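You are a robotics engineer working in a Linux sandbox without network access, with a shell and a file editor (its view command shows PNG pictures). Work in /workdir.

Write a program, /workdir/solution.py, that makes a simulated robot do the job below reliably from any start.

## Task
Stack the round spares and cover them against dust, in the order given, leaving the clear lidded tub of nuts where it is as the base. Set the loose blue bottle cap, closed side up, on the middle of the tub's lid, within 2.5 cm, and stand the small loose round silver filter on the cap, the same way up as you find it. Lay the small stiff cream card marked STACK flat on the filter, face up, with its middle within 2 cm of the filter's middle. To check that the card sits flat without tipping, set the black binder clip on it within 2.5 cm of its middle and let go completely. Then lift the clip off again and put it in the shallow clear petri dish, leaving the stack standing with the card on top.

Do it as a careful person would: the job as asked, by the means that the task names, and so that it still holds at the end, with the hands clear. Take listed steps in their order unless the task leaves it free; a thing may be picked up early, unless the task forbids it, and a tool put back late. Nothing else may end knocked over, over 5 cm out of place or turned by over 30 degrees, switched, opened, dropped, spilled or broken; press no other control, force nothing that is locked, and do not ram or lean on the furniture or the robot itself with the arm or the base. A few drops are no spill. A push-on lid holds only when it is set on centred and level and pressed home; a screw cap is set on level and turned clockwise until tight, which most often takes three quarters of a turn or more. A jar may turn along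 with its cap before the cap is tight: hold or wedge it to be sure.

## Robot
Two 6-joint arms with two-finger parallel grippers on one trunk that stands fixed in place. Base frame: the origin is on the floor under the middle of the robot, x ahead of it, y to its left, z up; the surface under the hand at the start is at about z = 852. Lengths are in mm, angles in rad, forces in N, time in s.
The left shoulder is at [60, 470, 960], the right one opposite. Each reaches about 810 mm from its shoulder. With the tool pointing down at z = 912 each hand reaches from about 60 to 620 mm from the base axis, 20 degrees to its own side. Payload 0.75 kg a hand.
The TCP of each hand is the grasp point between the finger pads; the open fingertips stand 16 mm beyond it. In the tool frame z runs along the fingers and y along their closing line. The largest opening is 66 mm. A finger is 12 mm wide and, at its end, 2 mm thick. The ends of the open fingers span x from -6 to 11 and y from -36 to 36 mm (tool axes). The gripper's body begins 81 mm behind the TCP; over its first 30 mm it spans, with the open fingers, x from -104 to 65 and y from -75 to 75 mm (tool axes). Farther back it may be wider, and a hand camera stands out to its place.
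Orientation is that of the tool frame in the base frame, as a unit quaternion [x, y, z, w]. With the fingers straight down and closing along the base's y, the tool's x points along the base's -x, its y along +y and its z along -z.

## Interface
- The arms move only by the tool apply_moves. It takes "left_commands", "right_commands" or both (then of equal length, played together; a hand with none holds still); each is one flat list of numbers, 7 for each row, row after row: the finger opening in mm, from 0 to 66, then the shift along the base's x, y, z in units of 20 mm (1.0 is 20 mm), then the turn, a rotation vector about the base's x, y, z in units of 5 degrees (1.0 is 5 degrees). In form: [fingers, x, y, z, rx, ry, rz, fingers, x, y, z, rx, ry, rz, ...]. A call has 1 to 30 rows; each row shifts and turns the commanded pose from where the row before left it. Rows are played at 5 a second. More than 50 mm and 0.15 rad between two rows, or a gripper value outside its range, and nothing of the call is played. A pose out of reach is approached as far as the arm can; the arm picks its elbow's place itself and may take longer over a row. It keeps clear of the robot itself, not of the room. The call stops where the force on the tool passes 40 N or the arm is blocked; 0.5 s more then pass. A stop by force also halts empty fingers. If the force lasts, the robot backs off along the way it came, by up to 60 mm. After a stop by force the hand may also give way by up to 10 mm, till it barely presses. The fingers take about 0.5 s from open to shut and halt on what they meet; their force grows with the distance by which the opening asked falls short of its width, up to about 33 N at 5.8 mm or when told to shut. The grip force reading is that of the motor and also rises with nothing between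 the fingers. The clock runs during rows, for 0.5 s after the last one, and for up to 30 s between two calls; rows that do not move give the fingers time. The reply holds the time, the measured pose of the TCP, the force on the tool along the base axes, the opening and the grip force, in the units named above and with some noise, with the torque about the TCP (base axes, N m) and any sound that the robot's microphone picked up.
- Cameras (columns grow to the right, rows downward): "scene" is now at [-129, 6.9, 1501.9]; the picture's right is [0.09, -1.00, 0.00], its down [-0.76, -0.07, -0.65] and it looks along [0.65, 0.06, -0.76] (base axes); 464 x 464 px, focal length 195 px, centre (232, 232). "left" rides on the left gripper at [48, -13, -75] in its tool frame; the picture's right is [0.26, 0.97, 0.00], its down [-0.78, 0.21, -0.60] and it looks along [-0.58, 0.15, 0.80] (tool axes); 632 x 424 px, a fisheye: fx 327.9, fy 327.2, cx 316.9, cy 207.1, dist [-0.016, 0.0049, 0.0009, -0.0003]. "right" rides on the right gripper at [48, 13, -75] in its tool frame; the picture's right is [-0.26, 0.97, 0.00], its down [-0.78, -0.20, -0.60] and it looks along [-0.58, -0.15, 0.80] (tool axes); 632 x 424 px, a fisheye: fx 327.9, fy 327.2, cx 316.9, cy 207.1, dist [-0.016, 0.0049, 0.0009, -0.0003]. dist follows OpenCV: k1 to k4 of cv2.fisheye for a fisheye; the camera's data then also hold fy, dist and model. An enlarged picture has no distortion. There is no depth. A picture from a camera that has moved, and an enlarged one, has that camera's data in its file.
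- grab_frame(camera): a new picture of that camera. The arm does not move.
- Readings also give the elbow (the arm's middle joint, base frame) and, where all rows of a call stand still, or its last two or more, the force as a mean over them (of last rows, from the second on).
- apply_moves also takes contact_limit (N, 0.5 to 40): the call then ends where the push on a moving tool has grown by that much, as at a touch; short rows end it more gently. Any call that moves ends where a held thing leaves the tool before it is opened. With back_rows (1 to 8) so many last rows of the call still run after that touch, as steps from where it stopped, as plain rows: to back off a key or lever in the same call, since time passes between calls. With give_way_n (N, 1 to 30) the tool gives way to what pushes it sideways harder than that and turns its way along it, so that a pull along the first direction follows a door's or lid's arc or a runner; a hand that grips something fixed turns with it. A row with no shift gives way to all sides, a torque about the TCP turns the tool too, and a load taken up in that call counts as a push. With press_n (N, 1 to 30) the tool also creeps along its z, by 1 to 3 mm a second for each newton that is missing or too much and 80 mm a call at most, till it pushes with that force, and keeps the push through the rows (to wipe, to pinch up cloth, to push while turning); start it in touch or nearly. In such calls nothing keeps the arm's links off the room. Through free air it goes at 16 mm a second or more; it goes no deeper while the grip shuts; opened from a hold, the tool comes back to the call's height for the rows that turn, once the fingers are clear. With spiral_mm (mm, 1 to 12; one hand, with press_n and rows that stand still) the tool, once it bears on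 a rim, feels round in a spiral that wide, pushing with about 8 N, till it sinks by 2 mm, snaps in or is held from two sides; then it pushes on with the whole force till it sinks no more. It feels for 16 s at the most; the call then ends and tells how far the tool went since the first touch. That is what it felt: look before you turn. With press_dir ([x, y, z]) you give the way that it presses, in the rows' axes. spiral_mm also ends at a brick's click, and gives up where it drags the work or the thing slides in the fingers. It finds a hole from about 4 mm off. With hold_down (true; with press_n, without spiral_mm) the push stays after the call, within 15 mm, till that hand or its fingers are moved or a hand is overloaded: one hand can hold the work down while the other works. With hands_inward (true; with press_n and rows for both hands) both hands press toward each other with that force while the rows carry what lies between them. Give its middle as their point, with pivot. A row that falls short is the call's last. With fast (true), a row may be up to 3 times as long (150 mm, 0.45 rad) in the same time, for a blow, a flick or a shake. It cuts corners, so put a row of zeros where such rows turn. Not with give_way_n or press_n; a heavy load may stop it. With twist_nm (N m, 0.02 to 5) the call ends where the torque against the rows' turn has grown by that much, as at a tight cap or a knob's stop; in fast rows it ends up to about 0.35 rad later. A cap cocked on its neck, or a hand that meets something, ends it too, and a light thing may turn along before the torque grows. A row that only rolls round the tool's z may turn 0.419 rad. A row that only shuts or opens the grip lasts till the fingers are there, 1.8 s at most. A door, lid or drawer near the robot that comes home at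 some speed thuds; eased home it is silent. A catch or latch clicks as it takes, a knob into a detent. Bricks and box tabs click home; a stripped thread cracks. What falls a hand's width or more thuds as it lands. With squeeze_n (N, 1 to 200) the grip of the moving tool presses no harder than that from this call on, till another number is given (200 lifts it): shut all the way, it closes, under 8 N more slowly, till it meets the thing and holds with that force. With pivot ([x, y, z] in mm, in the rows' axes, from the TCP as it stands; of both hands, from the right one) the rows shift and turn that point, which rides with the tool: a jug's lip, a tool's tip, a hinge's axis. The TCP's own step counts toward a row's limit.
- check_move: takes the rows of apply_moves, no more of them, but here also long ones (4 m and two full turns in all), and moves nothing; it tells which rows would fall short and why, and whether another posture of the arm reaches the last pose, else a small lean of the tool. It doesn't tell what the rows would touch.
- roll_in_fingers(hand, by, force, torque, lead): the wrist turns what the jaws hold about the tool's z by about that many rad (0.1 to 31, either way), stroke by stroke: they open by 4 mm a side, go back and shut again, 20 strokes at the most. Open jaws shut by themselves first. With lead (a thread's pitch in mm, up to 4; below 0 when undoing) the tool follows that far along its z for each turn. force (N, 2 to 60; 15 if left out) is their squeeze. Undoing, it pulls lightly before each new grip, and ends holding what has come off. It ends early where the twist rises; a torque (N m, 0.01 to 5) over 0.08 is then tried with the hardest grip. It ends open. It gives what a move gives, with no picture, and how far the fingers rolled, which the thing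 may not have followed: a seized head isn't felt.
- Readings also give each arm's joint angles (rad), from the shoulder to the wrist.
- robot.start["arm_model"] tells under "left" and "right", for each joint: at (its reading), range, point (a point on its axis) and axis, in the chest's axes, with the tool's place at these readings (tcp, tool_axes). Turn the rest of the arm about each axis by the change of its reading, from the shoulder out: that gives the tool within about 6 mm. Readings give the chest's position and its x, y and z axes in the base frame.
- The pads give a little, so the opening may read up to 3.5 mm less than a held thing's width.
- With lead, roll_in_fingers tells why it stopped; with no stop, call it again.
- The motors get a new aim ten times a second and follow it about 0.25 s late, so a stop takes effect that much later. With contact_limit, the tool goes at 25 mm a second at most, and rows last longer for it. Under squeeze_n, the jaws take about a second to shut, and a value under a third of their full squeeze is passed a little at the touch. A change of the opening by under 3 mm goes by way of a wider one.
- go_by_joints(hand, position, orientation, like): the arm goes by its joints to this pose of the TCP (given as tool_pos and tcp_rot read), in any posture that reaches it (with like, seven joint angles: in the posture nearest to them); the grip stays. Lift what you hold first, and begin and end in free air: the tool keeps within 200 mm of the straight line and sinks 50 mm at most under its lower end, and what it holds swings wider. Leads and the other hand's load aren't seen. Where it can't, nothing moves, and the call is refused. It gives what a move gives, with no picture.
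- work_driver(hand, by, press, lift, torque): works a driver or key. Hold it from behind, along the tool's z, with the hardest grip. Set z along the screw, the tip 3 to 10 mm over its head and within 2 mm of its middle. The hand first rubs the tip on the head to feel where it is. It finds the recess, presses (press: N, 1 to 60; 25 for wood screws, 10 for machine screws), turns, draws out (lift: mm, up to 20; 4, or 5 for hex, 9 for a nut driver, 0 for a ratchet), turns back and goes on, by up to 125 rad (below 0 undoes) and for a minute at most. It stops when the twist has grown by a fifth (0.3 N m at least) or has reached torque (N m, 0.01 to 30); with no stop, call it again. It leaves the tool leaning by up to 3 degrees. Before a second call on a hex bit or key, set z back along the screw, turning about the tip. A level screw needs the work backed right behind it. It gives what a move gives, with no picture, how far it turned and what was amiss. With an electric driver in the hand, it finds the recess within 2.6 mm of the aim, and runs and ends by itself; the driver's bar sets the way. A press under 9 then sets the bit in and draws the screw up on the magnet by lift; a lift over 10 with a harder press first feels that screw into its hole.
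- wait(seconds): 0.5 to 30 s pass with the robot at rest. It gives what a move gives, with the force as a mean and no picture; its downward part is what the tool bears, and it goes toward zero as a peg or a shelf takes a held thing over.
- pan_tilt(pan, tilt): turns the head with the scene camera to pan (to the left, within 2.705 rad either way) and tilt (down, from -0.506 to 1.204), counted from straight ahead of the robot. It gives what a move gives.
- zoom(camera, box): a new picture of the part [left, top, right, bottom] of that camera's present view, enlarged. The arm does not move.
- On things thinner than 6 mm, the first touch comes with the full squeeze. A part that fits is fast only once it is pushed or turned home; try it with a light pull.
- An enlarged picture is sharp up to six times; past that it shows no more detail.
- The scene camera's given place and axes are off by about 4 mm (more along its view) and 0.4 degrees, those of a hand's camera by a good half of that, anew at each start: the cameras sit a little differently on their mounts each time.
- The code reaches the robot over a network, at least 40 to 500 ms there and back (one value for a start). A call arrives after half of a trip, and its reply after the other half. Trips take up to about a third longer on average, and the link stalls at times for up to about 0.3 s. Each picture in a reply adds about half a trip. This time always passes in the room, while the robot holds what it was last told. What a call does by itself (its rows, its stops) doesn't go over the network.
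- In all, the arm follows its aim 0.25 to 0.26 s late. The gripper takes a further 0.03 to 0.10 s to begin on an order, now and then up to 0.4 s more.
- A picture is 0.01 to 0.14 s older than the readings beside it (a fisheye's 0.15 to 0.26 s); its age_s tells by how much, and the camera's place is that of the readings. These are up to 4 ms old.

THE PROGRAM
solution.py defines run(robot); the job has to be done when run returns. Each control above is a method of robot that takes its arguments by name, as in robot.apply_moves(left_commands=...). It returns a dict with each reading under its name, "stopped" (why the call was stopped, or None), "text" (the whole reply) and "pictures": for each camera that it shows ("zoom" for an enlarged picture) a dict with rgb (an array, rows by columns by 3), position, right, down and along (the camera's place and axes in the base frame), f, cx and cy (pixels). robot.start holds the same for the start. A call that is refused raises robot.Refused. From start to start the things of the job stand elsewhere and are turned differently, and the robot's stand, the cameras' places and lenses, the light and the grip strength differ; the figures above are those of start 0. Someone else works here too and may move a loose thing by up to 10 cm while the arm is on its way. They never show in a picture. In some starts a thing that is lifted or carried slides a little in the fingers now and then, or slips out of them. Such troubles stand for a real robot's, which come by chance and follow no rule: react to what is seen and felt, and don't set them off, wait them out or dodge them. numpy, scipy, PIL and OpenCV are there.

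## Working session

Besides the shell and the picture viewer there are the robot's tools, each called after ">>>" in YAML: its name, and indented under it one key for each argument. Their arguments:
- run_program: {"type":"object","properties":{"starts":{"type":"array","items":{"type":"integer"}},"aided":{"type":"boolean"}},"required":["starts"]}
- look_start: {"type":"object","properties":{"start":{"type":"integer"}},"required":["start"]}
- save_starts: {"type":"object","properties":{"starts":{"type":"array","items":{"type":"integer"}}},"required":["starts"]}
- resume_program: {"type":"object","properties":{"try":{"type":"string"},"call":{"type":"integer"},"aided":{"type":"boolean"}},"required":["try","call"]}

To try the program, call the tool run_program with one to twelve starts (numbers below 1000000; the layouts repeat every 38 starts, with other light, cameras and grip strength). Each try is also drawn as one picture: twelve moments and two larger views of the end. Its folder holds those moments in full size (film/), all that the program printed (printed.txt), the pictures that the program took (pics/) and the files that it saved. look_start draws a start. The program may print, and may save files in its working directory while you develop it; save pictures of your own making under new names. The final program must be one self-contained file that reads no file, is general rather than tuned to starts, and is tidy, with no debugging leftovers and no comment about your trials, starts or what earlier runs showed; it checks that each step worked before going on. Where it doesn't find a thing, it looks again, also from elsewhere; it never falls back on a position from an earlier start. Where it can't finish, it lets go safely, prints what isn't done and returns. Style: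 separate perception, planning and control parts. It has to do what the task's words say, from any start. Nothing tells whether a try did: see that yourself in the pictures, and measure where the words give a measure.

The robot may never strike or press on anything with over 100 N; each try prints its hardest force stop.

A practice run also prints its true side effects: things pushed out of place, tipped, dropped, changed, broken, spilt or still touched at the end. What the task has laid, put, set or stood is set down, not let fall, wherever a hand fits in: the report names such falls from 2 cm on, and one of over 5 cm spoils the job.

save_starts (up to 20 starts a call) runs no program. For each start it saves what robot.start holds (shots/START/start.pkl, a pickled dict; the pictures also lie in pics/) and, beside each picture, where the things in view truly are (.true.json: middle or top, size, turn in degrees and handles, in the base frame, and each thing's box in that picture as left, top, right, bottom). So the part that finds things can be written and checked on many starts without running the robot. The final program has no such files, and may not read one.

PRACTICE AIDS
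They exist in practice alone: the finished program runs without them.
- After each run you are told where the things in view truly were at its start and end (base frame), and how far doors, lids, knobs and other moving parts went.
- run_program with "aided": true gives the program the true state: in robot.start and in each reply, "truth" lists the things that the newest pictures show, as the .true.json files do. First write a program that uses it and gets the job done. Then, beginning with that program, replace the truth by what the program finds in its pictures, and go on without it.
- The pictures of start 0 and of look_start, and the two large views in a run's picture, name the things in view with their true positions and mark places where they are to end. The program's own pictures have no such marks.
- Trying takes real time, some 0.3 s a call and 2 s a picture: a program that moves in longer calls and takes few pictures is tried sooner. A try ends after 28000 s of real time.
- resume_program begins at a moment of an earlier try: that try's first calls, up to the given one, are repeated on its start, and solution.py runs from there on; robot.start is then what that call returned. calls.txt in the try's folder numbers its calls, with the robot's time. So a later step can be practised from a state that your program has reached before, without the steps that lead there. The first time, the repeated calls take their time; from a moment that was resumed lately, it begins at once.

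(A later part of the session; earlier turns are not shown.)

```bash
cd /workdir && ls && wc -l src/* && cat build.py && ls dev runs | head -150
```

```text
build.py
dev
mont.py
pics
runs
shots
solution.py
src
src_012
start0
tabulate.py
view
   39 src/00_header.py
  255 src/10_geometry.py
  201 src/20_calibration.py
  354 src/30_shapes.py
   79 src/40_eyes.py
  358 src/50_planning.py
  284 src/60_control.py
  168 src/70_scout.py
  116 src/80_handler.py
  179 src/90_job.py
 2033 total
"""build.py [dev]: dev keeps the lines marked '# dev' and appends the spy."""
import glob,sys
parts=[open(f).read().strip('\n') for f in sorted(glob.glob('/workdir/src/*.py'))]
full='\n\n\n'.join(parts)+'\n'
clean=''.join(l for l in full.splitlines(True) if not l.rstrip().endswith('# dev')).replace('miss = arm.settle(','arm.settle(')
open('/workdir/dev/sol.py','w').write(clean)
out=clean if len(sys.argv)<2 else full+'\n\n'+open('/workdir/dev/x_spy.py').read()+''.join('\n\n'+open(f).read() for f in sys.argv[2:])
open('/workdir/solution.py','w').write(out)
compile(out,'solution.py','exec')
dev:
__pycache__
base.py
err0.py
err1.py
fit.py
fit2.py
fr.py
looks.py
mkres.py
reg.py
reg2.py
sol.py
t1.py
t10.py
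t11.py
t12.py
t13.py
t14.py
t15.py
t16.py
t17.py
t18.py
t19.py
t2.py
t20.py
t21.py
t22.py
t23.py
t24.py
t25.py
t26.py
t27.py
t28.py
t29.py
t3.py
t30.py
t31.py
t32.py
t33.py
t34.py
t4.py
t5.py
t6.py
t7.py
t8.py
t9.py
util.py
x1.py
x2.py
x3.py
x4.py
x5.py
x6.py
x_common.py
x_spy.py
x_state.py

runs:
003_start0
004_start0
004_start19
005_start0
005_start12
006_start0
007_start19
007_start37
008_start0
009_start1
009_start10
009_start2
009_start21
009_start25
009_start27
009_start35
009_start4
009_start53
009_start6
009_start7
009_start9
010_start0
011_start0
012_start0
012_start1
012_start12
012_start2
012_start21
012_start53
012_start7
012_start9
013_start1
013_start12
013_start53
013_start9
014_start0
014_start1
014_start12
014_start2
014_start21
014_start53
014_start7
014_start9
015_start1
015_start10
015_start13
015_start19
015_start2
015_start20
015_start25
015_start27
015_start29
015_start3
015_start33
015_start6
016_start11
016_start13
016_start14
016_start16
016_start17
016_start2
016_start21
016_start27
016_start4
016_start5
016_start7
016_start8
017_start5
018_start5
019_start5
```

```bash
cd /workdir && cat src/00_header* src/10_geometry* src/30_shapes*
```

```text
"""Stack a cap, a filter and a card on a tub, test the card with a binder clip, put the clip away.

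Lengths are in mm, angles in rad, places in the robot's base frame.  The parts of the file:

  geometry    arm kinematics and camera models
  perception  self-calibration on the bench's pattern; finding and measuring the things
  planning    hand poses and paths that are in reach and clear of the things
  control     moving the soft-jointed arms and the fingers
  job         the steps, each checked before the next
"""
from dataclasses import dataclass, field, replace
from itertools import product, starmap
from typing import Callable, NamedTuple

import cv2
import numpy as np
from scipy.optimize import least_squares
from scipy.spatial.transform import Rotation
from scipy.stats import qmc

BENCH_Z = 852.0
UP = np.array([0.0, 0.0, 1.0])
SIDES = ("left", "right")


class Trouble(Exception):
    """A step could not be done."""


class Mishap(Trouble):
    """Something went wrong that another attempt may mend."""


class Slip(Mishap):
    """A hand has lost what it held."""

    def __init__(self, side):
        super().__init__(f"the {side} hand has lost what it held")
        self.side = side
# ======================================================================================
# Geometry
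# ======================================================================================

UPPER_ARM = np.array([59.55, 0.0, 300.0])
FOREARM = 300.0
WRIST_TO_TCP = 200.0
JOINT_RANGE = np.array([[-3.054, 3.054], [-1.815, 1.221], [0.035, 3.106],
                        [-3.054, 3.054], [-1.832, 2.199], [-3.054, 3.054]])


def about_x(angle):
    c, s = np.cos(angle), np.sin(angle)
    return np.array([[1.0, 0.0, 0.0], [0.0, c, -s], [0.0, s, c]])


def about_y(angle):
    c, s = np.cos(angle), np.sin(angle)
    return np.array([[c, 0.0, s], [0.0, 1.0, 0.0], [-s, 0.0, c]])


def about_z(angle):
    c, s = np.cos(angle), np.sin(angle)
    return np.array([[c, -s, 0.0], [s, c, 0.0], [0.0, 0.0, 1.0]])


def turn_by(vector):
    return cv2.Rodrigues(np.asarray(vector, float))[0]


def turn_of(matrix):
    return Rotation.from_matrix(matrix).as_rotvec()


def norm(vectors):
    return np.linalg.norm(vectors, axis=-1)


def unit(vectors):
    return vectors / np.maximum(norm(vectors), 1e-9)[..., None]


def wrap(angle, period=2 * np.pi):
    return (angle + period / 2) % period - period / 2


def bearing(vector):
    return np.arctan2(vector[1], vector[0])


@dataclass(frozen=True, eq=False)
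class Pose:
    """A frame: its origin and its axes (as columns)."""
    at: np.ndarray
    axes: np.ndarray = field(default_factory=lambda: np.eye(3))

    def __matmul__(self, inner):
        return Pose(self.outward(inner.at), self.axes @ inner.axes)

    def outward(self, points):
        return np.asarray(points) @ self.axes.T + self.at

    def inward(self, points):
        return (np.asarray(points) - self.at) @ self.axes

    def inverse(self):
        return Pose(-self.at @ self.axes, self.axes.T)

    def shifted(self, shift):
        return Pose(self.at + shift, self.axes)

    def nudged(self, change):
        """Shifted by change[:3] and turned about its origin by change[3:] (outer axes)."""
        return Pose(self.at + change[:3], turn_by(change[3:]) @ self.axes)

    def change_to(self, other):
        return np.r_[other.at - self.at, turn_of(other.axes @ self.axes.T)]

    @property
    def yaw(self):
        return bearing(self.axes[:, 0])

    @property
    def lean(self):
        return np.arccos(np.clip(self.axes[2, 2], -1.0, 1.0))


def level_pose(at, yaw=0.0):
    return Pose(np.array(at, float), about_z(yaw))


def hand_axes(heading, tilt, roll=0.0):
    """Fingers swung from straight down towards `heading` by `tilt`, then rolled."""
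    return about_z(heading) @ about_y(np.pi - tilt) @ about_z(roll)


@dataclass(frozen=True, eq=False)
class Kinematics:
    """An arm's geometry; the left arm's roll joints count the other way round (`mirror`)."""
    shoulder: np.ndarray
    mirror: float

    def chain(self, joints):
        """The elbow, the wrist and the pose of the TCP."""
        axes = about_z(self.mirror * joints[0]) @ about_y(joints[1])
        elbow = self.shoulder + axes @ UPPER_ARM
        axes = axes @ about_y(joints[2])
        wrist = elbow + FOREARM * axes[:, 2]
        axes = axes @ about_z(self.mirror * joints[3]) @ about_y(joints[4]) @ about_z(self.mirror * joints[5])
        return elbow, wrist, Pose(wrist + WRIST_TO_TCP * axes[:, 2], axes)

    def forward(self, joints):
        return self.chain(joints)[2]

    def jacobian(self, joints):
        pose = self.forward(joints)
        return np.array([pose.change_to(self.forward(joints + step)) / 1e-4 for step in 1e-4 * np.eye(6)]).T

    def postures(self, pose, margin=0.1):
        """The elbow-up joint vectors that give this pose, `margin` inside the joints' ranges."""
        upper = norm(UPPER_ARM)
        wrist = pose.at - WRIST_TO_TCP * pose.axes[:, 2] - self.shoulder
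        span = norm(wrist)
        if not 100.0 < span < upper + FOREARM:
            return []
        heading, slope = bearing(wrist), np.arctan2(norm(wrist[:2]), wrist[2])
        above = np.arccos((upper ** 2 + span ** 2 - FOREARM ** 2) / (2 * upper * span))
        below = np.arccos((FOREARM ** 2 + span ** 2 - upper ** 2) / (2 * FOREARM * span))
        shoulder = slope - above - np.arctan2(UPPER_ARM[0], UPPER_ARM[2])
        rest = (about_z(heading) @ about_y(slope + below)).T @ pose.axes
        found = []
        for flip in (1.0, -1.0):
            joints = np.array([self.mirror * heading, shoulder, slope + below - shoulder,
                               self.mirror * np.arctan2(flip * rest[1, 2], flip * rest[0, 2]),
                               flip * np.arccos(np.clip(rest[2, 2], -1.0, 1.0)),
                               self.mirror * np.arctan2(flip * rest[2, 1], -flip * rest[2, 0])])
            if np.all(joints > JOINT_RANGE[:, 0] + margin) and np.all(joints < JOINT_RANGE[:, 1] - margin):
                found.append(joints)
        return found

    def nearest_posture(self, pose, joints):
        found = self.postures(pose, margin=0.03)
        return min(found, key=lambda other: np.abs(other - joints).sum()) if found else None

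    def sharpened(self, joints, pose):
        """Coarse joint readings, improved with the finer reading of the tool's pose."""
        weight = np.repeat([1 / 0.1, 1 / 0.0007], 3)
        slope = weight[:, None] * self.jacobian(joints)
        miss = weight * self.forward(joints).change_to(pose)
        return joints + np.linalg.solve(slope.T @ slope + np.eye(6) / 0.0007 ** 2, slope.T @ miss)


NOMINAL = {"left": Kinematics(np.array([60.0, 470.0, 960.0]), -1.0),
           "right": Kinematics(np.array([60.0, -470.0, 960.0]), 1.0)}


def block_surface(*spans, step=16.0):
    ticks = [np.linspace(low, high, int(np.ceil((high - low) / step)) + 1) for low, high in spans]
    points = np.stack(np.meshgrid(*ticks), -1).reshape(-1, 3)
    return points[(points[..., None] == np.array(spans)).any((1, 2))]


def finger_surface():
    """Points of the finger on the +y side when it is shut."""
    levels, sides = (-76, -55, -40, 16), ((-20, -26, -21, -3), (20, 26, 18, 8), (8, 7, 6, 0), (28, 28, 26, 2))
    points = []
    for z in (16, 10, 2, -8, -18, -29, -40, -48, -55, -66, -76):
        back, front, inner, outer = (np.interp(z, levels, side) for side in sides)
        points += [(x, y, z) for x in (back, (back + front) / 2, front) for y in (inner, outer)]
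    return np.array(points)


# The hand, in its own frame
OPEN = 66.0
PINCH = np.array([2.5, 0.0, 12.0])  # where the fingertips meet
TIP = np.array([8.0, 0.0, 16.0])  # the corner of the shut fingertips that is lowest when they slant
FINGER = finger_surface()
PALM = [block_surface((-32, 22), (-76, 76), (-105, -73)), block_surface((-40, 25), (-30, 30), (-200, -105)),
        block_surface((-115, -60), (-26, 26), (-141, -94)), block_surface((41, 65), (-26, 26), (-97, -73))]
ARM_RADIUS = 45.0


def finger_parts(hand, opening):
    finger = FINGER + [0.0, opening / 2, 0.0]
    return [hand.outward(finger), hand.outward(finger * [1.0, -1.0, 1.0])]


def arm_parts(model, joints, opening):
    """Sets of points whose convex hulls hold the fingers, the hand and the forearm."""
    elbow, wrist, hand = model.chain(joints)
    ball = ARM_RADIUS * np.vstack([np.eye(3), -np.eye(3)])
    return finger_parts(hand, opening) + [hand.outward(part) for part in PALM] + [np.r_[elbow + ball, wrist + ball]]


@dataclass(frozen=True, eq=False)
class View:
    """A picture, the pose of its camera (axes: right, down, along) and its lens."""
    camera: str
    rgb: np.ndarray
    pose: Pose
    focal: np.ndarray
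    centre: np.ndarray
    fisheye: np.ndarray = None
    motors: np.ndarray = None
    opening: float = 66.0
    hidden: np.ndarray = None  # the pixels that a hand covers

    @property
    def size(self):
        return np.array(self.rgb.shape[1::-1])

    def project(self, points):
        """Pixel (column, row) of each point; far outside the picture if it lies behind."""
        local = self.pose.inward(points)
        if self.fisheye is None:
            flat = local[..., :2] / np.maximum(local[..., 2:], 1e-3)
        else:
            radius = np.maximum(norm(local[..., :2]), 1e-9)
            angle = np.minimum(np.arctan2(radius, local[..., 2]), 1.6)
            flat = local[..., :2] * (angle * self._stretch(angle) / radius)[..., None]
        return np.clip(self.centre + self.focal * flat, -2e4, 2e4)

    def rays(self, pixels):
        flat = (np.asarray(pixels, float) - self.centre) / self.focal
        if self.fisheye is not None:
            radius = angle = np.maximum(norm(flat), 1e-9)
            for _ in range(4):
                angle = radius / self._stretch(angle)
            flat = flat * (np.tan(np.minimum(angle, 1.5)) / radius)[..., None]
        return unit(np.concatenate([flat, np.ones_like(flat[..., :1])], -1)) @ self.pose.axes.T

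    def on_level(self, pixels, height):
        return meet_level(self.pose.at, self.rays(pixels), height)

    def shows(self, points, border=2.0):
        pixels = self.project(points)
        return np.all((pixels > border) & (pixels < self.size - 1 - border), axis=-1)

    def behind(self, parts, margin):
        """This view, with the pixels marked that these convex parts of the robot hide."""
        hidden = np.zeros(self.rgb.shape[:2], np.uint8)
        for points in parts:
            points = points[self.pose.inward(points)[:, 2] > 8.0]
            if len(points):
                outline = cv2.convexHull(self.project(points).astype(np.int32))
                cv2.fillConvexPoly(hidden, outline, 1)
                cv2.polylines(hidden, [outline], True, 1, 1 + 2 * round(margin * self.focal[0]))
        return replace(self, hidden=hidden > 0)

    def _stretch(self, angle):
        return 1 + sum(k * angle ** (2 * n + 2) for n, k in enumerate(self.fisheye))


def meet_level(origin, rays, height):
    return origin + rays * ((height - origin[2]) / np.minimum(rays[..., 2:], -1e-3))
# ======================================================================================
# Perception: the things' shapes, and how they are matched to pictures
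# ======================================================================================
# An edge is a row of 13 numbers: a point, the edge's direction there, the outward normals
# of the two faces that meet in it, and 1 if it shows only where it is part of the outline.


def edge_rows(points, directions, face, other_face, outline_only=False):
    parts = np.broadcast_arrays(points, unit(directions), face, other_face)
    return np.column_stack([*parts, np.full(len(points), float(outline_only))])


def spokes(count, start=0.0):
    angles = (np.arange(count) + start) * 2 * np.pi / count
    return np.column_stack([np.cos(angles), np.sin(angles), np.zeros(count)])


def rim(radius, height, facing=0.0, count=48):
    """A level circle: the top (1) or bottom (-1) edge of a cylinder, or (0) one seen from all sides."""
    outward = spokes(count)
    faces = (facing * UP, outward) if facing else (UP, -UP)
    return edge_rows(radius * outward + height * UP, np.cross(UP, outward), *faces)


def flank(radii, heights, count=5):
    """The two straight lines that bound a cylinder or cone in a picture."""
    direction = (radii[1] - radii[0]) * spokes(48) + (heights[1] - heights[0]) * UP
    return np.vstack([edge_rows(radii[0] * spokes(48) + heights[0] * UP + share * direction, direction,
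                                spokes(48, -0.5), spokes(48, 0.5), True)
                      for share in (np.arange(count) + 0.5) / count])


def line(corners, step, faces=(UP, -UP), outline_only=False):
    rows = []
    for start, end in zip(np.array(corners[:-1], float), np.array(corners[1:], float)):
        count = max(1, round(norm(end - start) / step))
        shares = (np.arange(count)[:, None] + 0.5) / count
        rows.append(edge_rows(start + shares * (end - start), end - start, *np.array(faces, float), outline_only))
    return np.vstack(rows)


def rectangle(length, width, height, step):
    return line([(length, width, height), (-length, width, height), (-length, -width, height),
                 (length, -width, height), (length, width, height)], step)


def block_outline(length, width, height):
    rows = []
    for outward in spokes(4):
        along = np.cross(UP, outward)
        ends = [(outward + sign * along) * [length, width, 0.0] for sign in (-1.0, 1.0)]
        rows += [line([end + height * UP for end in ends], 8.0, (UP, outward), True),
                 line(ends, 8.0, (-UP, outward), True),
                 line([ends[1], ends[1] + height * UP], 8.0, (outward, along), True)]
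    return np.vstack(rows)


def mirrored(edges):
    return np.vstack([edges, edges * np.r_[[1.0, -1.0, 1.0] * 4, 1.0]])


def clip_edges():
    """The clip on its side: x runs from its mouth through its spine (the origin) to its handles."""
    top, side, back = (-0.45, 0.0, 0.9), (0.0, 1.0, 0.0), (1.0, 0.0, 0.0)
    mouth, shoulder, heel = (-19.4, 12.7, 2.0), (0.0, 12.7, 11.3), (0.0, 12.7, 1.6)
    return mirrored(np.vstack([
        line([(-19.4, 0.0, 2.0), mouth, shoulder, (0.0, 0.0, 11.3)], 2.5),
        line([mouth, heel], 3.0, (side, side)),
        line([heel, shoulder], 3.0, (side, back)),
        line([(-14.6, 8.0, 6.4), (4.0, 5.0, 14.7), (19.2, 7.8, 22.2), (19.2, 0.0, 22.2)], 2.5, (top, back)),
        line([(6.0, 5.3, 2.2), (19.1, 7.7, 2.2), (19.1, 0.0, 2.2)], 3.0)]))


CLIP_PLATE = np.array([(x, y, 11.3 + 0.48 * x) for x in np.arange(-17.5, -2.0, 1.5) for y in np.arange(-10.5, 11.0, 1.5)])


@dataclass(frozen=True, eq=False)
class Shape:
    """A thing as it stands: the origin is in the middle of its underside."""
    name: str
    radius: float
    height: float
    edges: np.ndarray = None
    colours: Callable = None
    tone: Callable = None
    half: tuple = None  # half its length and width, unless it is round
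    wall: float = 0.0  # of a hollow thing
    symmetry: float = 0.0  # the turn after which it looks the same; 0 for round things
    detail: float = 0.25  # the finest edge detail that is worth looking at
    step: float = 2.5  # of the grid on which it is searched
    plain: np.ndarray = None  # points of a face that has one even shade

    def bounds(self, margin=0.0):
        side = self.radius + margin
        return np.array([[x, y, z] for x in (-side, side) for y in (-side, side) for z in (0.0, self.height)])

    def distance(self, points):
        """How far each point (given in the thing's frame) is outside it."""
        if self.half is None:
            beside = norm(points[..., :2]) - self.radius
        else:
            over = np.abs(points[..., :2]) - self.half
            beside = norm(np.maximum(over, 0.0)) + np.minimum(over.max(-1), 0.0)
        if self.wall:
            beside = np.maximum(beside, -beside - self.wall)
        above = np.abs(points[..., 2] - self.height / 2) - self.height / 2
        return np.hypot(np.maximum(beside, 0.0), np.maximum(above, 0.0)) + np.minimum(np.maximum(beside, above), 0.0)

    def standing(self, play):
        """How far the six coordinates may be off when it stands level at a known height."""
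        return np.array([play, play, 0.0, 0.0, 0.0, play / self.radius * (self.symmetry > 0)])

    def seen(self, eyes):
        """Which edges face each eye (given in the thing's frame)."""
        points, facing = self.edges[:, :3], []
        for normals in (self.edges[:, 6:9], self.edges[:, 9:12]):
            facing.append(eyes @ normals.T > (points * normals).sum(1))
        return np.where(self.edges[:, 12] > 0, facing[0] ^ facing[1], facing[0] | facing[1])


# Colour tests: rings of log colours on the thing and round it, both relative to the bench.
def typical(ring):
    return np.median(ring, axis=-2)


def shade_of(ring):
    return typical(ring).mean(-1)


def is_blue(on, _):
    red, green, blue = typical(on).T
    return (blue - green > 0.2) & (green > red)


def is_bright(on, _):
    return shade_of(on) > 0.45


def is_pale(on, around):
    return is_bright(on, around) & (np.ptp(typical(on), axis=-1) < 0.4)


def is_plain_pale(on, around):
    return is_pale(on, around) & (np.ptp(on[..., 2] - on[..., 0], axis=-1) < 0.2)


def is_pale_spot(on, around):
    return is_pale(on, around) & (shade_of(on) - shade_of(around) > 0.35)


def is_dark(on, _):
    return (shade_of(on) < 0.9) & (np.ptp(typical(on), axis=-1) < 0.3)


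def is_on_dark(on, around):
    return is_dark(on, around) & (shade_of(around) < 0.8)


# Tones: what is kept of a picture (with `scale` pixels to the mm) when its edges are taken.
def without_print(image, scale):
    """Brightness with fine dark print wiped out, and how yellow each spot is."""
    yellow = cv2.medianBlur(image[..., :2].min(-1) - image[..., 2], 5)
    return np.dstack([cv2.morphologyEx(image.mean(-1), cv2.MORPH_CLOSE, disc(1.5 * scale)), 3.0 * yellow])


def silhouette(image, scale):
    """All that is much brighter than the bench, in one even shade."""
    shade = np.minimum(image.max(-1), 2.2 * np.percentile(image.max(-1), 25))
    return np.dstack([cv2.morphologyEx(shade, cv2.MORPH_CLOSE, disc(2.5 * scale))] * 2)


TUB = Shape("tub", 60.5, 122.0, np.vstack([rim(60.5, 122.0, 1, 72), flank((48.0, 57.0), (0.0, 108.0), 10),
                                           rim(48.0, 0.0, -1)]), is_pale, detail=0.5, step=5.0)
CAP = Shape("cap", 23.5, 26.0, np.vstack([rim(23.3, 25.7, 1), flank((23.5, 23.5), (0.0, 25.0)),
                                          rim(23.5, 0.0, -1)]), is_blue)
FILTER = Shape("filter", 18.5, 22.0, np.vstack([rim(18.3, 14.4, 1), flank((18.5, 18.5), (6.8, 14.3), 3),
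                                                rim(18.4, 6.8, -1), rim(14.7, 14.6, 0, 24)]), is_pale_spot)
CARD = Shape("card", 74.0, 0.4, rectangle(63.5, 38.0, 0.2, 4.0), is_plain_pale, without_print,
             half=(63.5, 38.0), symmetry=np.pi, step=4.0)
BOX = Shape("glove box", 124.0, 66.0, block_outline(107.5, 61.0, 66.0), is_bright, silhouette,
            half=(107.5, 61.0), symmetry=np.pi, detail=0.8, step=6.0)
CLIP = Shape("clip", 23.0, 23.0, clip_edges(), is_dark, half=(20.0, 13.0), symmetry=2 * np.pi, detail=0.5, step=1.8,
             plain=CLIP_PLATE)
DISH = Shape("dish", 44.0, 14.0, np.vstack([rim(43.5, 14.0, 0, 64), rim(43.5, 1.0)]), is_on_dark,
             wall=4.0, detail=0.7, step=3.0)


def shares(support, seen, normals):
    """The mean support of the edges that are seen, for each of four directions in the picture."""
    weights = (normals @ spokes(8)[:4, :2].T) ** 2
    return (support * seen) @ weights / (seen @ weights + 4.0)


def balanced(share):
    """One figure from the four shares, which is high only if all of them are."""
    return (share.min(-1) + share.mean(-1)) / 2


class EdgeImage:
    """The direction and strength of a picture's edges, at the scale that suits one thing."""

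    def __init__(self, view, shape, place):
        self.view, self.shape = view, shape
        self.scale = view.focal[0] / norm(place - view.pose.at)
        self.grain = max(0.8, shape.detail * self.scale)
        image = view.rgb.astype(np.float32)
        if shape.tone:
            image = shape.tone(image, self.scale)
        image = blur(image, 0.7 * self.grain)
        across, down = (cv2.Sobel(image, cv2.CV_32F, *order) for order in ((1, 0), (0, 1)))
        tensor = blur(np.dstack([(across ** 2 - down ** 2).sum(-1), 2 * (across * down).sum(-1),
                                 (across ** 2 + down ** 2).sum(-1)]), self.grain)
        self.tensor = tensor / (6.0 * np.median(tensor[..., 2]) + 1.0)
        self.visible = np.ones(image.shape[:2], np.uint8) if view.hidden is None else (~view.hidden).astype(np.uint8)
        self.visible[:2] = self.visible[-2:] = self.visible[:, :2] = self.visible[:, -2:] = 0

    def busyness(self, places):
        """How much detail there is round each place."""
        detail = blur(self.tensor[..., 2] / (self.tensor[..., 2] + 1.0) * self.visible, 7.0 * self.scale)
        return sample_all(detail, self.view.project(places + self.shape.height / 3 * UP))

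    def plainness(self, pose):
        """1, or less if there are dark marks on the thing's plain face: print has edges that suit any shape."""
        if self.shape.plain is None:
            return 1.0
        pixels = self.view.project(pose.outward(self.shape.plain))[None]
        shades = sample(blur(brightness(self.view), 0.8), pixels)[sample(self.visible, pixels) > 0]
        return np.clip(1.3 - np.ptp(np.percentile(shades, (8, 50))), 0.4, 1.0) if len(shades) else 1.0

    def agreement(self, yaws, places):
        """For each yaw and place, how much of the shape's edges the picture bears out."""
        view, shape = self.view, self.shape
        directions = self._directions(0.4 * shape.step)
        block = max(view.focal[0] / self.scale / 30.0, 5.0 * shape.step)
        blocks = np.unique(places // block, axis=0, return_inverse=True)[1].ravel()
        scores = np.zeros((len(yaws), len(places)))
        for members in (blocks == number for number in range(blocks.max() + 1)):
            middle, rise = places[members].mean(0), shape.height / 2 * UP
            shifts = view.project(places[members] + rise) - view.project(middle + rise)
            for row, yaw in enumerate(yaws):
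                _, pixels, normals = self._laid(level_pose(middle, yaw))
                scores[row, members] = self._score(directions, pixels + shifts[:, None], normals)
        return scores

    def support(self, leeway, amounts):
        """The same for each of these poses within a leeway, and the pixels of the shape's edges there."""
        points, _, normals = self._laid(leeway.pose)
        pixels = self.view.project(leeway.points_for(amounts, points))
        return self._score(self._directions(0.6), pixels, normals), pixels

    def trace(self, pose, reach):
        """The thing's points in view, the nearest fitting edge for each, its normal and a weight."""
        points, pixels, normals = self._laid(pose)
        shown = sample(self.visible, pixels[None])[0] > 0
        points, pixels, normals = points[shown], pixels[shown], normals[shown]
        if not shown.any():
            return points, pixels, normals, np.zeros(0)
        steps = np.linspace(-1.0, 1.0, 31)
        reach = max(reach * self.scale, 2.5 * self.grain)
        spots = pixels[:, None] + reach * steps[:, None] * normals[:, None]
        strength = np.sqrt(np.maximum(self._along(sample(self.tensor, spots), normals[:, None]), 0.0))
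        peaks = (strength[:, 1:-1] >= strength[:, :-2]) & (strength[:, 1:-1] >= strength[:, 2:])
        merit = peaks * np.sqrt(strength[:, 1:-1]) * np.exp(-1.5 * steps[1:-1] ** 2)
        best, rows = merit.argmax(1) + 1, np.arange(len(points))
        before, peak, after = (strength[rows, best + k] for k in (-1, 0, 1))
        offsets = reach * (steps[best] + np.clip(peak_offset(before, peak, after), -0.5, 0.5) / 15.0)
        weights = (merit.max(1) > 0) * peak ** 2 / (peak ** 2 + 1.0)
        return points, pixels + offsets[:, None] * normals, normals, weights

    def _directions(self, softness):
        return blur(self.tensor[..., :2] / (self.tensor[..., 2:] + 1.0), max(0.5, softness * self.scale))

    def _score(self, directions, pixels, normals):
        return balanced(shares(self._along(sample(directions, pixels), normals), sample(self.visible, pixels), normals))

    def _laid(self, pose):
        """The points of the edges that face the camera, their pixels, and the edges' normals there."""
        edges = self.shape.edges[self.shape.seen(pose.inward(self.view.pose.at))]
        pixels = self.view.project(pose.outward(edges[:, :3]))
        along = unit(self.view.project(pose.outward(edges[:, :3] + 0.5 * edges[:, 3:6])) - pixels)
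        return edges[:, :3], pixels, along[:, ::-1] * [1.0, -1.0]

    @staticmethod
    def _along(tensor, normals):
        across, down = normals[..., 0], normals[..., 1]
        return tensor[..., 0] * (across ** 2 - down ** 2) + tensor[..., 1] * 2 * across * down


class Fit(NamedTuple):
    pose: Pose
    quality: float  # the share of the shape's edges that the picture bears out


class Leeway:
    """The poses that a thing may have: near `pose`, shifted along and turned about the axes of `pivot`.

    `spread` tells how far each of these six coordinates is likely to be off; 0 fixes it."""

    def __init__(self, pose, spread, pivot=None):
        self.pose, self.pivot = pose, pivot or Pose(pose.at)
        self.steps = np.diag(np.array(spread, float))[np.array(spread) > 0]

    def pose_for(self, amounts):
        change = amounts @ self.steps
        return self.pivot @ Pose(change[:3], turn_by(change[3:])) @ self.pivot.inverse() @ self.pose

    def points_for(self, amounts, points):
        """Where the thing's points are for each row of amounts."""
        changes, points = amounts @ self.steps, self.pivot.inward(self.pose.outward(points))
        turns = Rotation.from_rotvec(changes[:, 3:]).as_matrix()
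        return self.pivot.outward(points @ turns.transpose(0, 2, 1) + changes[:, None, :3])


def refine(image, leeway, reaches, amounts=None):
    """The pose that fits the picture's edges, each looked for within ever smaller reaches."""
    def misses(amounts):
        return ((image.view.project(leeway.pose_for(amounts).outward(points)) - found) * normals).sum(1) / image.grain

    def costs(amounts):
        miss = misses(amounts)
        return np.r_[np.sign(miss) * np.sqrt(weights * np.log1p(miss ** 2)), amounts]

    amounts = np.zeros(len(leeway.steps)) if amounts is None else amounts
    for reach in reaches:
        points, found, normals, weights = image.trace(leeway.pose_for(amounts), reach)
        amounts = least_squares(costs, amounts, method="lm", xtol=1e-4, ftol=1e-4).x
    support = weights * (np.abs(misses(amounts)) < 1.3)
    return Fit(leeway.pose_for(amounts), balanced(shares(support, support >= 0, normals))), norm(amounts)


def best_fit(image, leeway, tries=4):
    """The best pose anywhere within the leeway."""
    amounts = 2.2 * (2.0 * qmc.Halton(len(leeway.steps), seed=0).random(2000) - 1.0)
    scores, pixels = image.support(leeway, amounts)
    starts = [None]
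    for _ in range(tries):
        best = np.argmax(scores - 0.004 * (amounts ** 2).sum(1))
        starts.append(amounts[best])
        scores[norm(pixels - pixels[best]).mean(1) < 1.2 * image.scale] = -1.0
    fits = [refine(image, leeway, (1.5, 0.8, 0.5), start) for start in starts]
    return max(fits, key=lambda pair: pair[0].quality - 0.01 * pair[1] ** 2)[0]


def colour_fits(view, shape, places):
    """At which places the picture's colours would suit the thing."""
    image = np.log(view.rgb.astype(np.float32) + 4.0)
    shade = image.mean(-1)
    bench = np.median(image[np.abs(shade - np.percentile(shade, 25)) < 0.15], axis=0)
    scale = view.focal[0] / np.median(norm(places - view.pose.at))
    image = blur(image - bench, max(1.0, 2.0 * scale))
    middle = places + min(shape.height, shape.edges[:, 2].max()) * UP
    rings = [sample_all(image, view.project(middle[:, None] + radius * spokes(count)))
             for radius, count in ((0.42 * shape.radius, 11), (1.5 * shape.radius + 5.0, 5))]
    return shape.colours(*rings) & view.shows(middle, 0.5 * shape.radius * scale)
```

```bash
cd /workdir && cat src/40_eyes* src/50_planning*
```

```text
# ======================================================================================
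# Perception: looking for the things and measuring them
# ======================================================================================

SEARCH_AREA = ((220.0, 780.0), (-400.0, 520.0))
TILE_MIDDLES = np.array([(x, y, BENCH_Z) for x, ys in ((360, (420, 220, 20, -180, -380)), (610, (420, 180, -60, -300)))
                         for y in ys])
CONVINCING = {TUB: 0.45, CAP: 0.38, FILTER: 0.45, CARD: 0.53, BOX: 0.26, CLIP: 0.38, DISH: 0.34}
PRESENT = 0.32  # the least quality of a fit from close by that bears out a thing's expected place
LID_RIM, TOOLBOX_HEIGHT = 133.0, 185.0


def candidates(view, shape, places, count=4):
    """The likeliest poses, well apart, of a thing that stands at one of these places."""
    places = places[colour_fits(view, shape, places)] if len(places) else places
    if not len(places):
        return []
    image = EdgeImage(view, shape, np.median(places, axis=0))
    if shape is CLIP:
        busyness = image.busyness(places)
        places = places[busyness >= min(0.28, busyness.max())]
    yaws = np.arange(0.0, max(shape.symmetry, 0.01), 1.5 * shape.step / shape.radius)
    scores = image.agreement(yaws, places)
    found = []
    for _ in range(count):
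        turn, place = np.unravel_index(scores.argmax(), scores.shape)
        if scores[turn, place] < 0.05:
            break
        leeway = Leeway(level_pose(places[place], yaws[turn]), shape.standing(1.5 * shape.step))
        fit = refine(image, leeway, (shape.step, 0.5 * shape.step, 0.5))[0]
        found.append(Fit(fit.pose, (0.6 * fit.quality + 0.4 * scores[turn, place]) * image.plainness(fit.pose)))
        scores[np.ix_(np.abs(wrap(yaws - yaws[turn])) < 0.6, norm(places - places[place]) < 12.0)] = 0.0
    return found


def search(shape, views, places):
    """The poses at which the thing seems to stand, each place judged in the picture that holds it best."""
    middles = places + shape.height / 2 * UP
    best = np.argmin([np.abs(view.project(middles) - view.size / 2).max(-1) for view in views], axis=0)
    return [fit for number, view in enumerate(views)
            for fit in candidates(view, shape, places[(best == number) & view.shows(middles)])]


def find_toolbox(view, bench):
    """A block that holds the toolbox, by its yellow lid, and the block's pose; None if none is in view."""
    red, green, blue = view.rgb.astype(float).transpose(2, 0, 1)
    yellow = ((red > 2.0 * blue + 25.0) & (green > 1.5 * blue + 10.0) & (red > green)).astype(np.uint8)
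    count, labels, sizes, _ = cv2.connectedComponentsWithStats(cv2.morphologyEx(yellow, cv2.MORPH_OPEN, disc(2)))
    if count < 2 or sizes[1:, cv2.CC_STAT_AREA].max() < 400:
        return None
    lid = view.on_level(np.argwhere(labels == 1 + sizes[1:, cv2.CC_STAT_AREA].argmax())[:, ::-1], bench + LID_RIM)
    low, high = lid.min(0)[:2], lid.max(0)[:2]
    return (Shape("toolbox", norm(high - low) / 2, TOOLBOX_HEIGHT, half=tuple((high - low) / 2)),
            level_pose(np.r_[(low + high) / 2, bench]))


def is_same(shape, pose, other):
    return norm(pose.at - other.at) < 8.0 and abs(wrap(pose.yaw - other.yaw, shape.symmetry or 0.1)) < 0.3


class Eyes:
    """Takes the pictures and measures things in them."""

    def __init__(self, link):
        self.link = link

    def tile(self, camera, middle, reach=110.0):
        return self.link.close_up(camera, middle + reach * spokes(8))

    def close_up(self, camera, shape, pose):
        return self.link.close_up(camera, pose.outward(shape.bounds(10.0)))

    def measure(self, camera, shape, *leeways):
        """The thing's pose in a new picture; each of the ever wider leeways has to give a clearly better fit."""
        pose = leeways[0].pose
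        image = EdgeImage(self.close_up(camera, shape, pose), shape, pose.at)
        fits = [best_fit(image, leeway) for leeway in leeways]
        return max((Fit(fit.pose, fit.quality - 0.05 * rank) for rank, fit in enumerate(fits)),
                   key=lambda fit: fit.quality)
# ======================================================================================
# Planning
# ======================================================================================

STAND_OFF = 55.0  # how far behind its grip the hand stops for a look
RISE = 14.0  # the last part of the way down, which the wrist does alone
AMPLE = 30.0  # clearance beyond which more is worth nothing
DEAR = 6.0  # the cost of a plan beyond which the thing is first brought to a better place
TILTS = np.radians([5.0, 15.0, 25.0, 35.0, 42.0, 47.0, 51.0, 54.0, 57.0])
LEANS = (0.0, 0.04, 0.08)  # by which a thing may be set down askew, for the sake of the arm's reach
HEADINGS = np.radians(np.arange(-180.0, 180.0, 7.5))
LIFTS = np.array([[0.0, -lift, lift * fold, 0.0, 0.0, 0.0]
                  for lift in (0.1, 0.2, 0.3, 0.45, 0.6, 0.8) for fold in (0.0, 0.6, 1.0)])
BALANCE = {CLIP: np.array([-4.0, 0.0, 0.0])}  # the point of the underside that the weight rests on


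class Room:
    """What is known to be where."""

    def __init__(self, calibration, places=()):
        self.calibration = calibration
        self.places = dict(places)

    def supposing(self, shape, pose):
        return Room(self.calibration, {**self.places, shape: pose})

    @property
    def bench(self):
        return self.calibration.bench

    def top_of(self, shape):
        """The middle of the surface on which another thing can rest."""
        return self.places[shape].at + (shape.wall or shape.height) * UP

    def support_of(self, shape, at=None):
        """The highest thing under this one, as it stands or if it were `at` a place; None for the bench."""
        at = self.places[shape].at if at is None else at
        rises = {other: at - self.top_of(other) for other in self.places if other is not shape}
        under = [other for other, rise in rises.items() if rise[2] > -4.5 and norm(rise[:2]) < other.radius]
        return min(under, key=lambda other: rises[other][2], default=None)

    def rests_on(self, shape, support, within):
        return (self.support_of(shape) is support
                and norm((self.places[shape].at - self.top_of(support)) * [1.0, 1.0, within / 4.5]) < within)

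    def landing(self, shape, at):
        """The spot on which a thing comes to rest if it is let go at this place."""
        support = self.support_of(shape, at)
        return np.r_[at[:2], self.top_of(support)[2] if support else self.bench]

    def free_spots(self, shape):
        """Bare spots of the bench with room for this thing and the fingers."""
        spots = self.calibration.bare_spots()
        others = [other.distance(pose.inward(spots)) for other, pose in self.places.items() if other is not shape]
        return spots[np.min(others, axis=0) > shape.radius + 25.0]

    def distance(self, points, without=None):
        """How far each point is from the bench and the things."""
        things = [shape.distance(pose.inward(points)) for shape, pose in self.places.items() if shape is not without]
        return np.min([points[:, 2] - self.bench, *things], axis=0)

    def clearances(self, model, joints, opening, without=None):
        """The room that is left round the fingers, whose tips may touch down, and round the rest of the arm."""
        elbow, wrist, hand = model.chain(joints)
        fingers = self.distance(np.vstack(finger_parts(hand.shifted(4.0 * UP), opening)), without)
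        palm = self.distance(hand.outward(np.vstack(PALM)))
        forearm = self.distance(np.linspace(wrist, elbow, 8)) - ARM_RADIUS
        return fingers.min(), min(palm.min(), forearm.min())


class Grip(NamedTuple):
    """A way to hold a thing."""
    hand: Pose  # in the thing's frame
    opening: float  # of the fingers before they shut
    cost: float = 0.0
    yielding: Pose = Pose(np.zeros(3))  # how the thing moves as the fingers shut


class Plan(NamedTuple):
    cost: float
    grip: Grip
    pose: Pose  # of the thing


class Load(NamedTuple):
    """A thing in the fingers."""
    shape: Shape
    grip: Grip
    origin: Pose  # its pose when the fingers had shut


def pinching(point, axes):
    """The hand's pose with its fingertips on this point."""
    return Pose(np.array(point, float) - axes @ PINCH, axes)


def turning(centre, turn):
    return Pose(centre) @ Pose(np.zeros(3), turn_by(turn)) @ Pose(-centre)


def tilt_cost(tilt):
    return min(12.0 * (tilt - np.radians(42.0)) ** 2, 1.2)


def round_grips(height, opening):
    return [Grip(pinching((0.0, 0.0, height), hand_axes(0.0, tilt)), opening, tilt_cost(tilt)) for tilt in TILTS]


def clip_grips():
    """Across the body near its spine, with the tips right down; a clip that lies askew is turned square."""
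    grips = []
    for (heading, x), tilt, swerve in product(((0.0, -4.0), (np.pi, -5.0)), TILTS, (0.0, -0.17, 0.17, -0.35, 0.35)):
        axes = hand_axes(heading, tilt)
        point = np.array([x, 0.0, 0.5 + (axes @ (PINCH - TIP))[2]])
        grips.append(Grip(pinching(point, axes), 40.0, tilt_cost(tilt) + 7.0 * abs(swerve), turning(point, swerve * UP)))
    return grips


def card_grips():
    """Flat on an edge that juts out; the lower finger lifts that edge as the fingers shut."""
    grips = []
    for inward, lift, aside, swerve in product(spokes(4), (20.0, 28.0, 36.0, 44.0), (0.0, -16.0, 16.0),
                                               np.radians(np.arange(-45.0, 46.0, 7.5))):
        half, sideways = np.abs(inward[:2]) @ CARD.half, np.cross(UP, inward)
        axes = hand_axes(bearing(inward) + swerve, np.pi / 2, np.pi / 2)
        grips.append(Grip(pinching((11.0 - half) * inward + aside * sideways, axes), OPEN,
                          swerve ** 2 + lift / 40.0 + abs(aside) / 20.0, turning(half * inward, sideways * lift / half / 2)))
    return grips


GRIPS = {CAP: round_grips(15.0, OPEN), FILTER: round_grips(10.5, 58.0), CARD: card_grips(), CLIP: clip_grips()}


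def raised(hand, rise):
    """The hand with its fingertips so much higher: turned about the wrist, unless it points steeply down."""
    along = hand.axes[:, 2]
    tilt = np.arccos(-along[2])
    if tilt < 0.55:
        return hand.shifted(rise * UP)
    turn = turn_by(unit(np.cross(along, UP)) * (np.arccos(-along[2] - rise / WRIST_TO_TCP) - tilt))
    return Pose(hand.at + WRIST_TO_TCP * (turn @ along - along), turn @ hand.axes)


def backed_off(hand, distance):
    return hand.shifted(-distance * hand.axes[:, 2])


def pick_poses(shape, pose, grip):
    """The hand at its first look, just before it is there, and there."""
    hand = pose @ grip.yielding @ grip.hand
    if shape is CARD:
        lower_tip = hand.outward([PINCH + [0.0, side * grip.opening / 2, 0.0] for side in (-1.0, 1.0)])[:, 2].min()
        ready = hand.shifted(min(0.0, pose.at[2] - 16.0 - lower_tip) * UP)
        return ready.shifted(-35.0 * unit(hand.axes[:, 2] * [1.0, 1.0, 0.0])), ready, hand
    ready = raised(hand, RISE)
    return backed_off(ready, STAND_OFF), ready, hand


def place_poses(shape, pose, grip):
    """The hand above the place, at it, and drawn back from it."""
    hand = pose @ grip.hand
    return raised(hand, 30.0), hand, backed_off(hand, 45.0) if shape is CARD else raised(hand, 45.0)


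def release_opening(shape, pose, grip):
    return 24.0 if shape is CARD and pose.lean < 0.05 else grip.opening


def balance_point(shape):
    return BALANCE.get(shape, np.zeros(3))


def resting(shape, spot, yaw):
    """The pose of a thing that stands with its weight on this spot."""
    return level_pose(spot, yaw) @ Pose(-balance_point(shape))


def leaning(shape, pose, grip, lean):
    """The thing tipped on its edge, such that the fingers that hold it point less steeply down."""
    axis = unit(np.cross((pose @ grip.hand).axes[:, 2], UP))
    return pose.nudged(lean * np.r_[0.7 * shape.radius * UP, axis])


def extent(shape, pose, direction, start=np.zeros(3)):
    """How far it is in this direction from `start` (in an oblong thing's frame) to the thing's edge."""
    direction = (direction @ pose.axes)[:2]
    return np.min((shape.half - np.sign(direction) * start[:2]) / np.maximum(np.abs(direction), 1e-6))


def jutting_poses(card, box, overhang=26.0):
    """The card slid straight to each side of the box, till its nearest edge juts out."""
    for direction in spokes(4) @ box.axes.T:
        reach = extent(CARD, card, direction)
        yield card.shifted((extent(BOX, box, direction, box.inward(card.at)) + min(overhang, 0.55 * reach) - reach)
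                           * direction)


def card_stroke(card, box, goal):
    """Start and end of a fingertip's stroke that draws the card towards `goal`.

    The card lags behind the finger, so the stroke is as long as it may be if the card were to keep up."""
    direction, middle = unit(goal.at - card.at), box.inward(card.at)
    reach = extent(CARD, card, direction) - 14.0
    behind = min(reach, extent(BOX, box, -direction, middle) - 12.0)
    start = card.at + CARD.height * UP - behind * direction
    return start, start + min(extent(BOX, box, direction, middle) - 12.0, 1.15 * (behind + reach)) * direction


def joint_margin(motors):
    return np.min(np.ptp(JOINT_RANGE, axis=1) / 2 - np.abs(motors - JOINT_RANGE.mean(1)))


def straight_path(model, joints, target):
    """Joint vectors along the straight line to a pose, or None where the arm cannot follow it."""
    start = model.forward(joints)
    change = start.change_to(target)
    steps = int(np.ceil(max(norm(change[:3]) / 15.0, norm(change[3:]) / 0.06, 1e-9)))
    path = [joints]
    for step in range(1, steps + 1):
        joints = model.nearest_posture(start.nudged(change * step / steps), joints)
        if joints is None or np.abs(joints - path[-1]).max() > 0.5:
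            return None
        path.append(joints)
    return path[1:]


def cheapest(plans):
    return min((plan for plan in plans if np.isfinite(plan.cost)), key=lambda plan: plan.cost, default=None)


def cost_of(plan):
    return plan.cost if plan else np.inf


class Planner:
    """Chooses grips and routes for one arm."""

    def __init__(self, room, side):
        self.room, self.side = room, side

    @property
    def model(self):
        return self.room.calibration.kinematics(self.side)

    def posture(self, hand):
        """The joints for this pose, short of their stops, a stretched elbow and a straight wrist; else None."""
        for joints in self.model.postures(hand, -0.1):
            motors = joints - self.room.calibration.offsets(self.side)
            if motors[2] > 0.38 and motors[4] > 0.15 and joint_margin(motors) > 0.07:
                return joints
        return None

    def pick(self, shape, grip):
        """The best way to take a thing with this grip, or None."""
        pose = self.room.places[shape]
        poses = [pose] if shape.symmetry else [level_pose(pose.at, heading) for heading in HEADINGS]
        return cheapest(Plan(self._pick_cost(shape, pose, grip), grip, pose) for pose in poses)

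    def place(self, shape, grip, spot, start=None):
        """The best way to set a thing down with its weight on this spot (from the posture `start`), or None."""
        def cost(pose):
            own = self._place_cost(shape, pose, grip) + 10.0 * pose.lean
            if start is None or own == np.inf:
                return own
            return own + 0.1 * np.abs(self.posture(pose @ grip.hand) - start).sum()

        poses = [leaning(shape, resting(shape, spot, heading), grip, lean)
                 for heading, lean in product(HEADINGS, (0.0,) if shape is CARD else LEANS)]
        return cheapest(Plan(cost(pose), grip, pose) for pose in poses)

    def transfer(self, shape, spot):
        """The best way to take a thing such that it can be set down on this spot, or None."""
        return cheapest(pick._replace(cost=pick.cost + cost_of(self.place(shape, pick.grip, spot)))
                        for pick in self._picks(shape)[:20])

    def relay(self, shape, taker, goal):
        """How to bring a thing to a bare spot from which `taker` can carry it to `goal`, or None."""
        picks, plans = self._picks(shape)[:4], []
        square = [grip for grip in GRIPS[shape] if np.allclose(grip.yielding.axes, np.eye(3))]
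        onward = [plan for plan in (taker.place(shape, grip, goal) for grip in square) if plan]
        spots = self.room.free_spots(shape)
        spots = spots[np.argsort(norm(spots - self.room.places[shape].at))] if picks and onward else []
        for spot, swerve, flip in product(spots, (-0.5, 0.0, 0.5), (0.0, np.pi)):
            pose = level_pose(spot, bearing(spot - taker.model.shoulder) + swerve + flip)
            plan = cheapest(Plan(pick.cost + self._place_cost(shape, pose, pick.grip), pick.grip, pose) for pick in picks)
            if plan:
                cost = min(taker._pick_cost(shape, pose, other.grip) + other.cost for other in onward)
                if cost < cheapest(onward).cost + 3.5:
                    plans.append(plan._replace(cost=plan.cost + cost))
            if len(plans) == 12:
                break
        return cheapest(plans)

    def stroke(self, start, end):
        """The best pose of the shut fingers to press on the card at `start` and slide to `end`, or None."""
        def cost(hand):
            return self._cost([raised(hand, rise).shifted(shift) for rise in (30.0, 0.0) for shift in (0.0, end - start)],
                              0.0, CARD)

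        hands = [Pose(start - axes @ TIP, axes) for axes in starmap(hand_axes, product(HEADINGS, TILTS[3:7]))]
        return cheapest(Plan(cost(hand), None, hand) for hand in hands)

    def route(self, start, goal, opening, load=None):
        """Joint vectors that lead to `goal` over everything, as low as is safe; None if there is no such way."""
        def clearance(joints):
            rooms = self.room.clearances(self.model, joints, opening)
            if load:
                pose = self.model.forward(joints) @ load.grip.hand.inverse()
                rooms += (self.room.distance(pose.outward(load.shape.edges[:, :3])).min(),)
            return min(rooms)

        def leg(first, last):
            return list(np.linspace(first, last, int(np.abs(last - first).max() / 0.04) + 2)[1:])

        def is_clear(path):
            for joints in path:
                at = self.model.forward(joints).at
                needed = min([AMPLE] + [min(share * room, room - 3.0) + widening * norm(at - end) for end, room in ends])
                if joints[1] < JOINT_RANGE[1, 0] + 0.1 or clearance(joints) < needed:
                    return False
            return True

        ends = [(self.model.forward(joints).at, min(clearance(joints), AMPLE + 3.0)) for joints in (start, goal)]
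        for share, widening in ((1.0, 0.15), (0.8, 0.08), (0.6, 0.04), (0.35, 0.0)):
            ups, downs = ([lift for lift in LIFTS if is_clear(leg(end, end + lift))] for end in (start, goal))
            for up, down in sorted(product(ups, downs), key=lambda pair: norm(pair[0]) + norm(pair[1])):
                if is_clear(leg(start + up, goal + down)):
                    return leg(start, start + up) + leg(start + up, goal + down) + leg(goal + down, goal)
        return None

    def _picks(self, shape):
        return sorted(filter(None, (self.pick(shape, grip) for grip in GRIPS[shape])), key=cost_of)

    def _pick_cost(self, shape, pose, grip):
        return grip.cost + self._cost(pick_poses(shape, pose, grip), grip.opening, shape)

    def _place_cost(self, shape, pose, grip):
        return self._cost(place_poses(shape, pose, grip), release_opening(shape, pose, grip), shape)

    def _cost(self, hands, opening, shape):
        """How awkward and how tight it is to go through these poses; it rises steeply towards the limits."""
        postures = []
        for hand in hands:
            postures.append(self.posture(hand))
            if postures[-1] is None or np.abs(postures[-1] - postures[0]).max() > 1.2:
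                return np.inf
        fingers, arm = np.min([self.room.clearances(self.model, joints, opening, shape) for joints in postures], axis=0)
        if fingers < 1.0 or arm < 5.0:
            return np.inf
        return (max(map(self._awkwardness, postures)) + 3.0 / fingers
                + 4.0 * (1.0 - min(arm, AMPLE) / AMPLE) ** 2 + 0.4 * max(0.0, 10.0 - arm))

    def _awkwardness(self, joints):
        hand, motors = self.model.forward(joints), joints - self.room.calibration.offsets(self.side)
        aside = np.cross(unit((hand.at - self.model.shoulder) * [1.0, 1.0, 0.0]), hand.axes[:, 2])[2]
        shortfalls = np.array([0.95 - motors[2], 0.8 - motors[2], 0.6 - motors[4], 0.25 - motors[4],
                               np.abs(motors[[3, 5]]).max() - 2.2, 0.15 - joint_margin(motors)])
        return 2.0 * aside ** 2 + np.maximum(shortfalls, 0.0) @ [2.0, 10.0, 3.0, 20.0, 1.0, 20.0]
```

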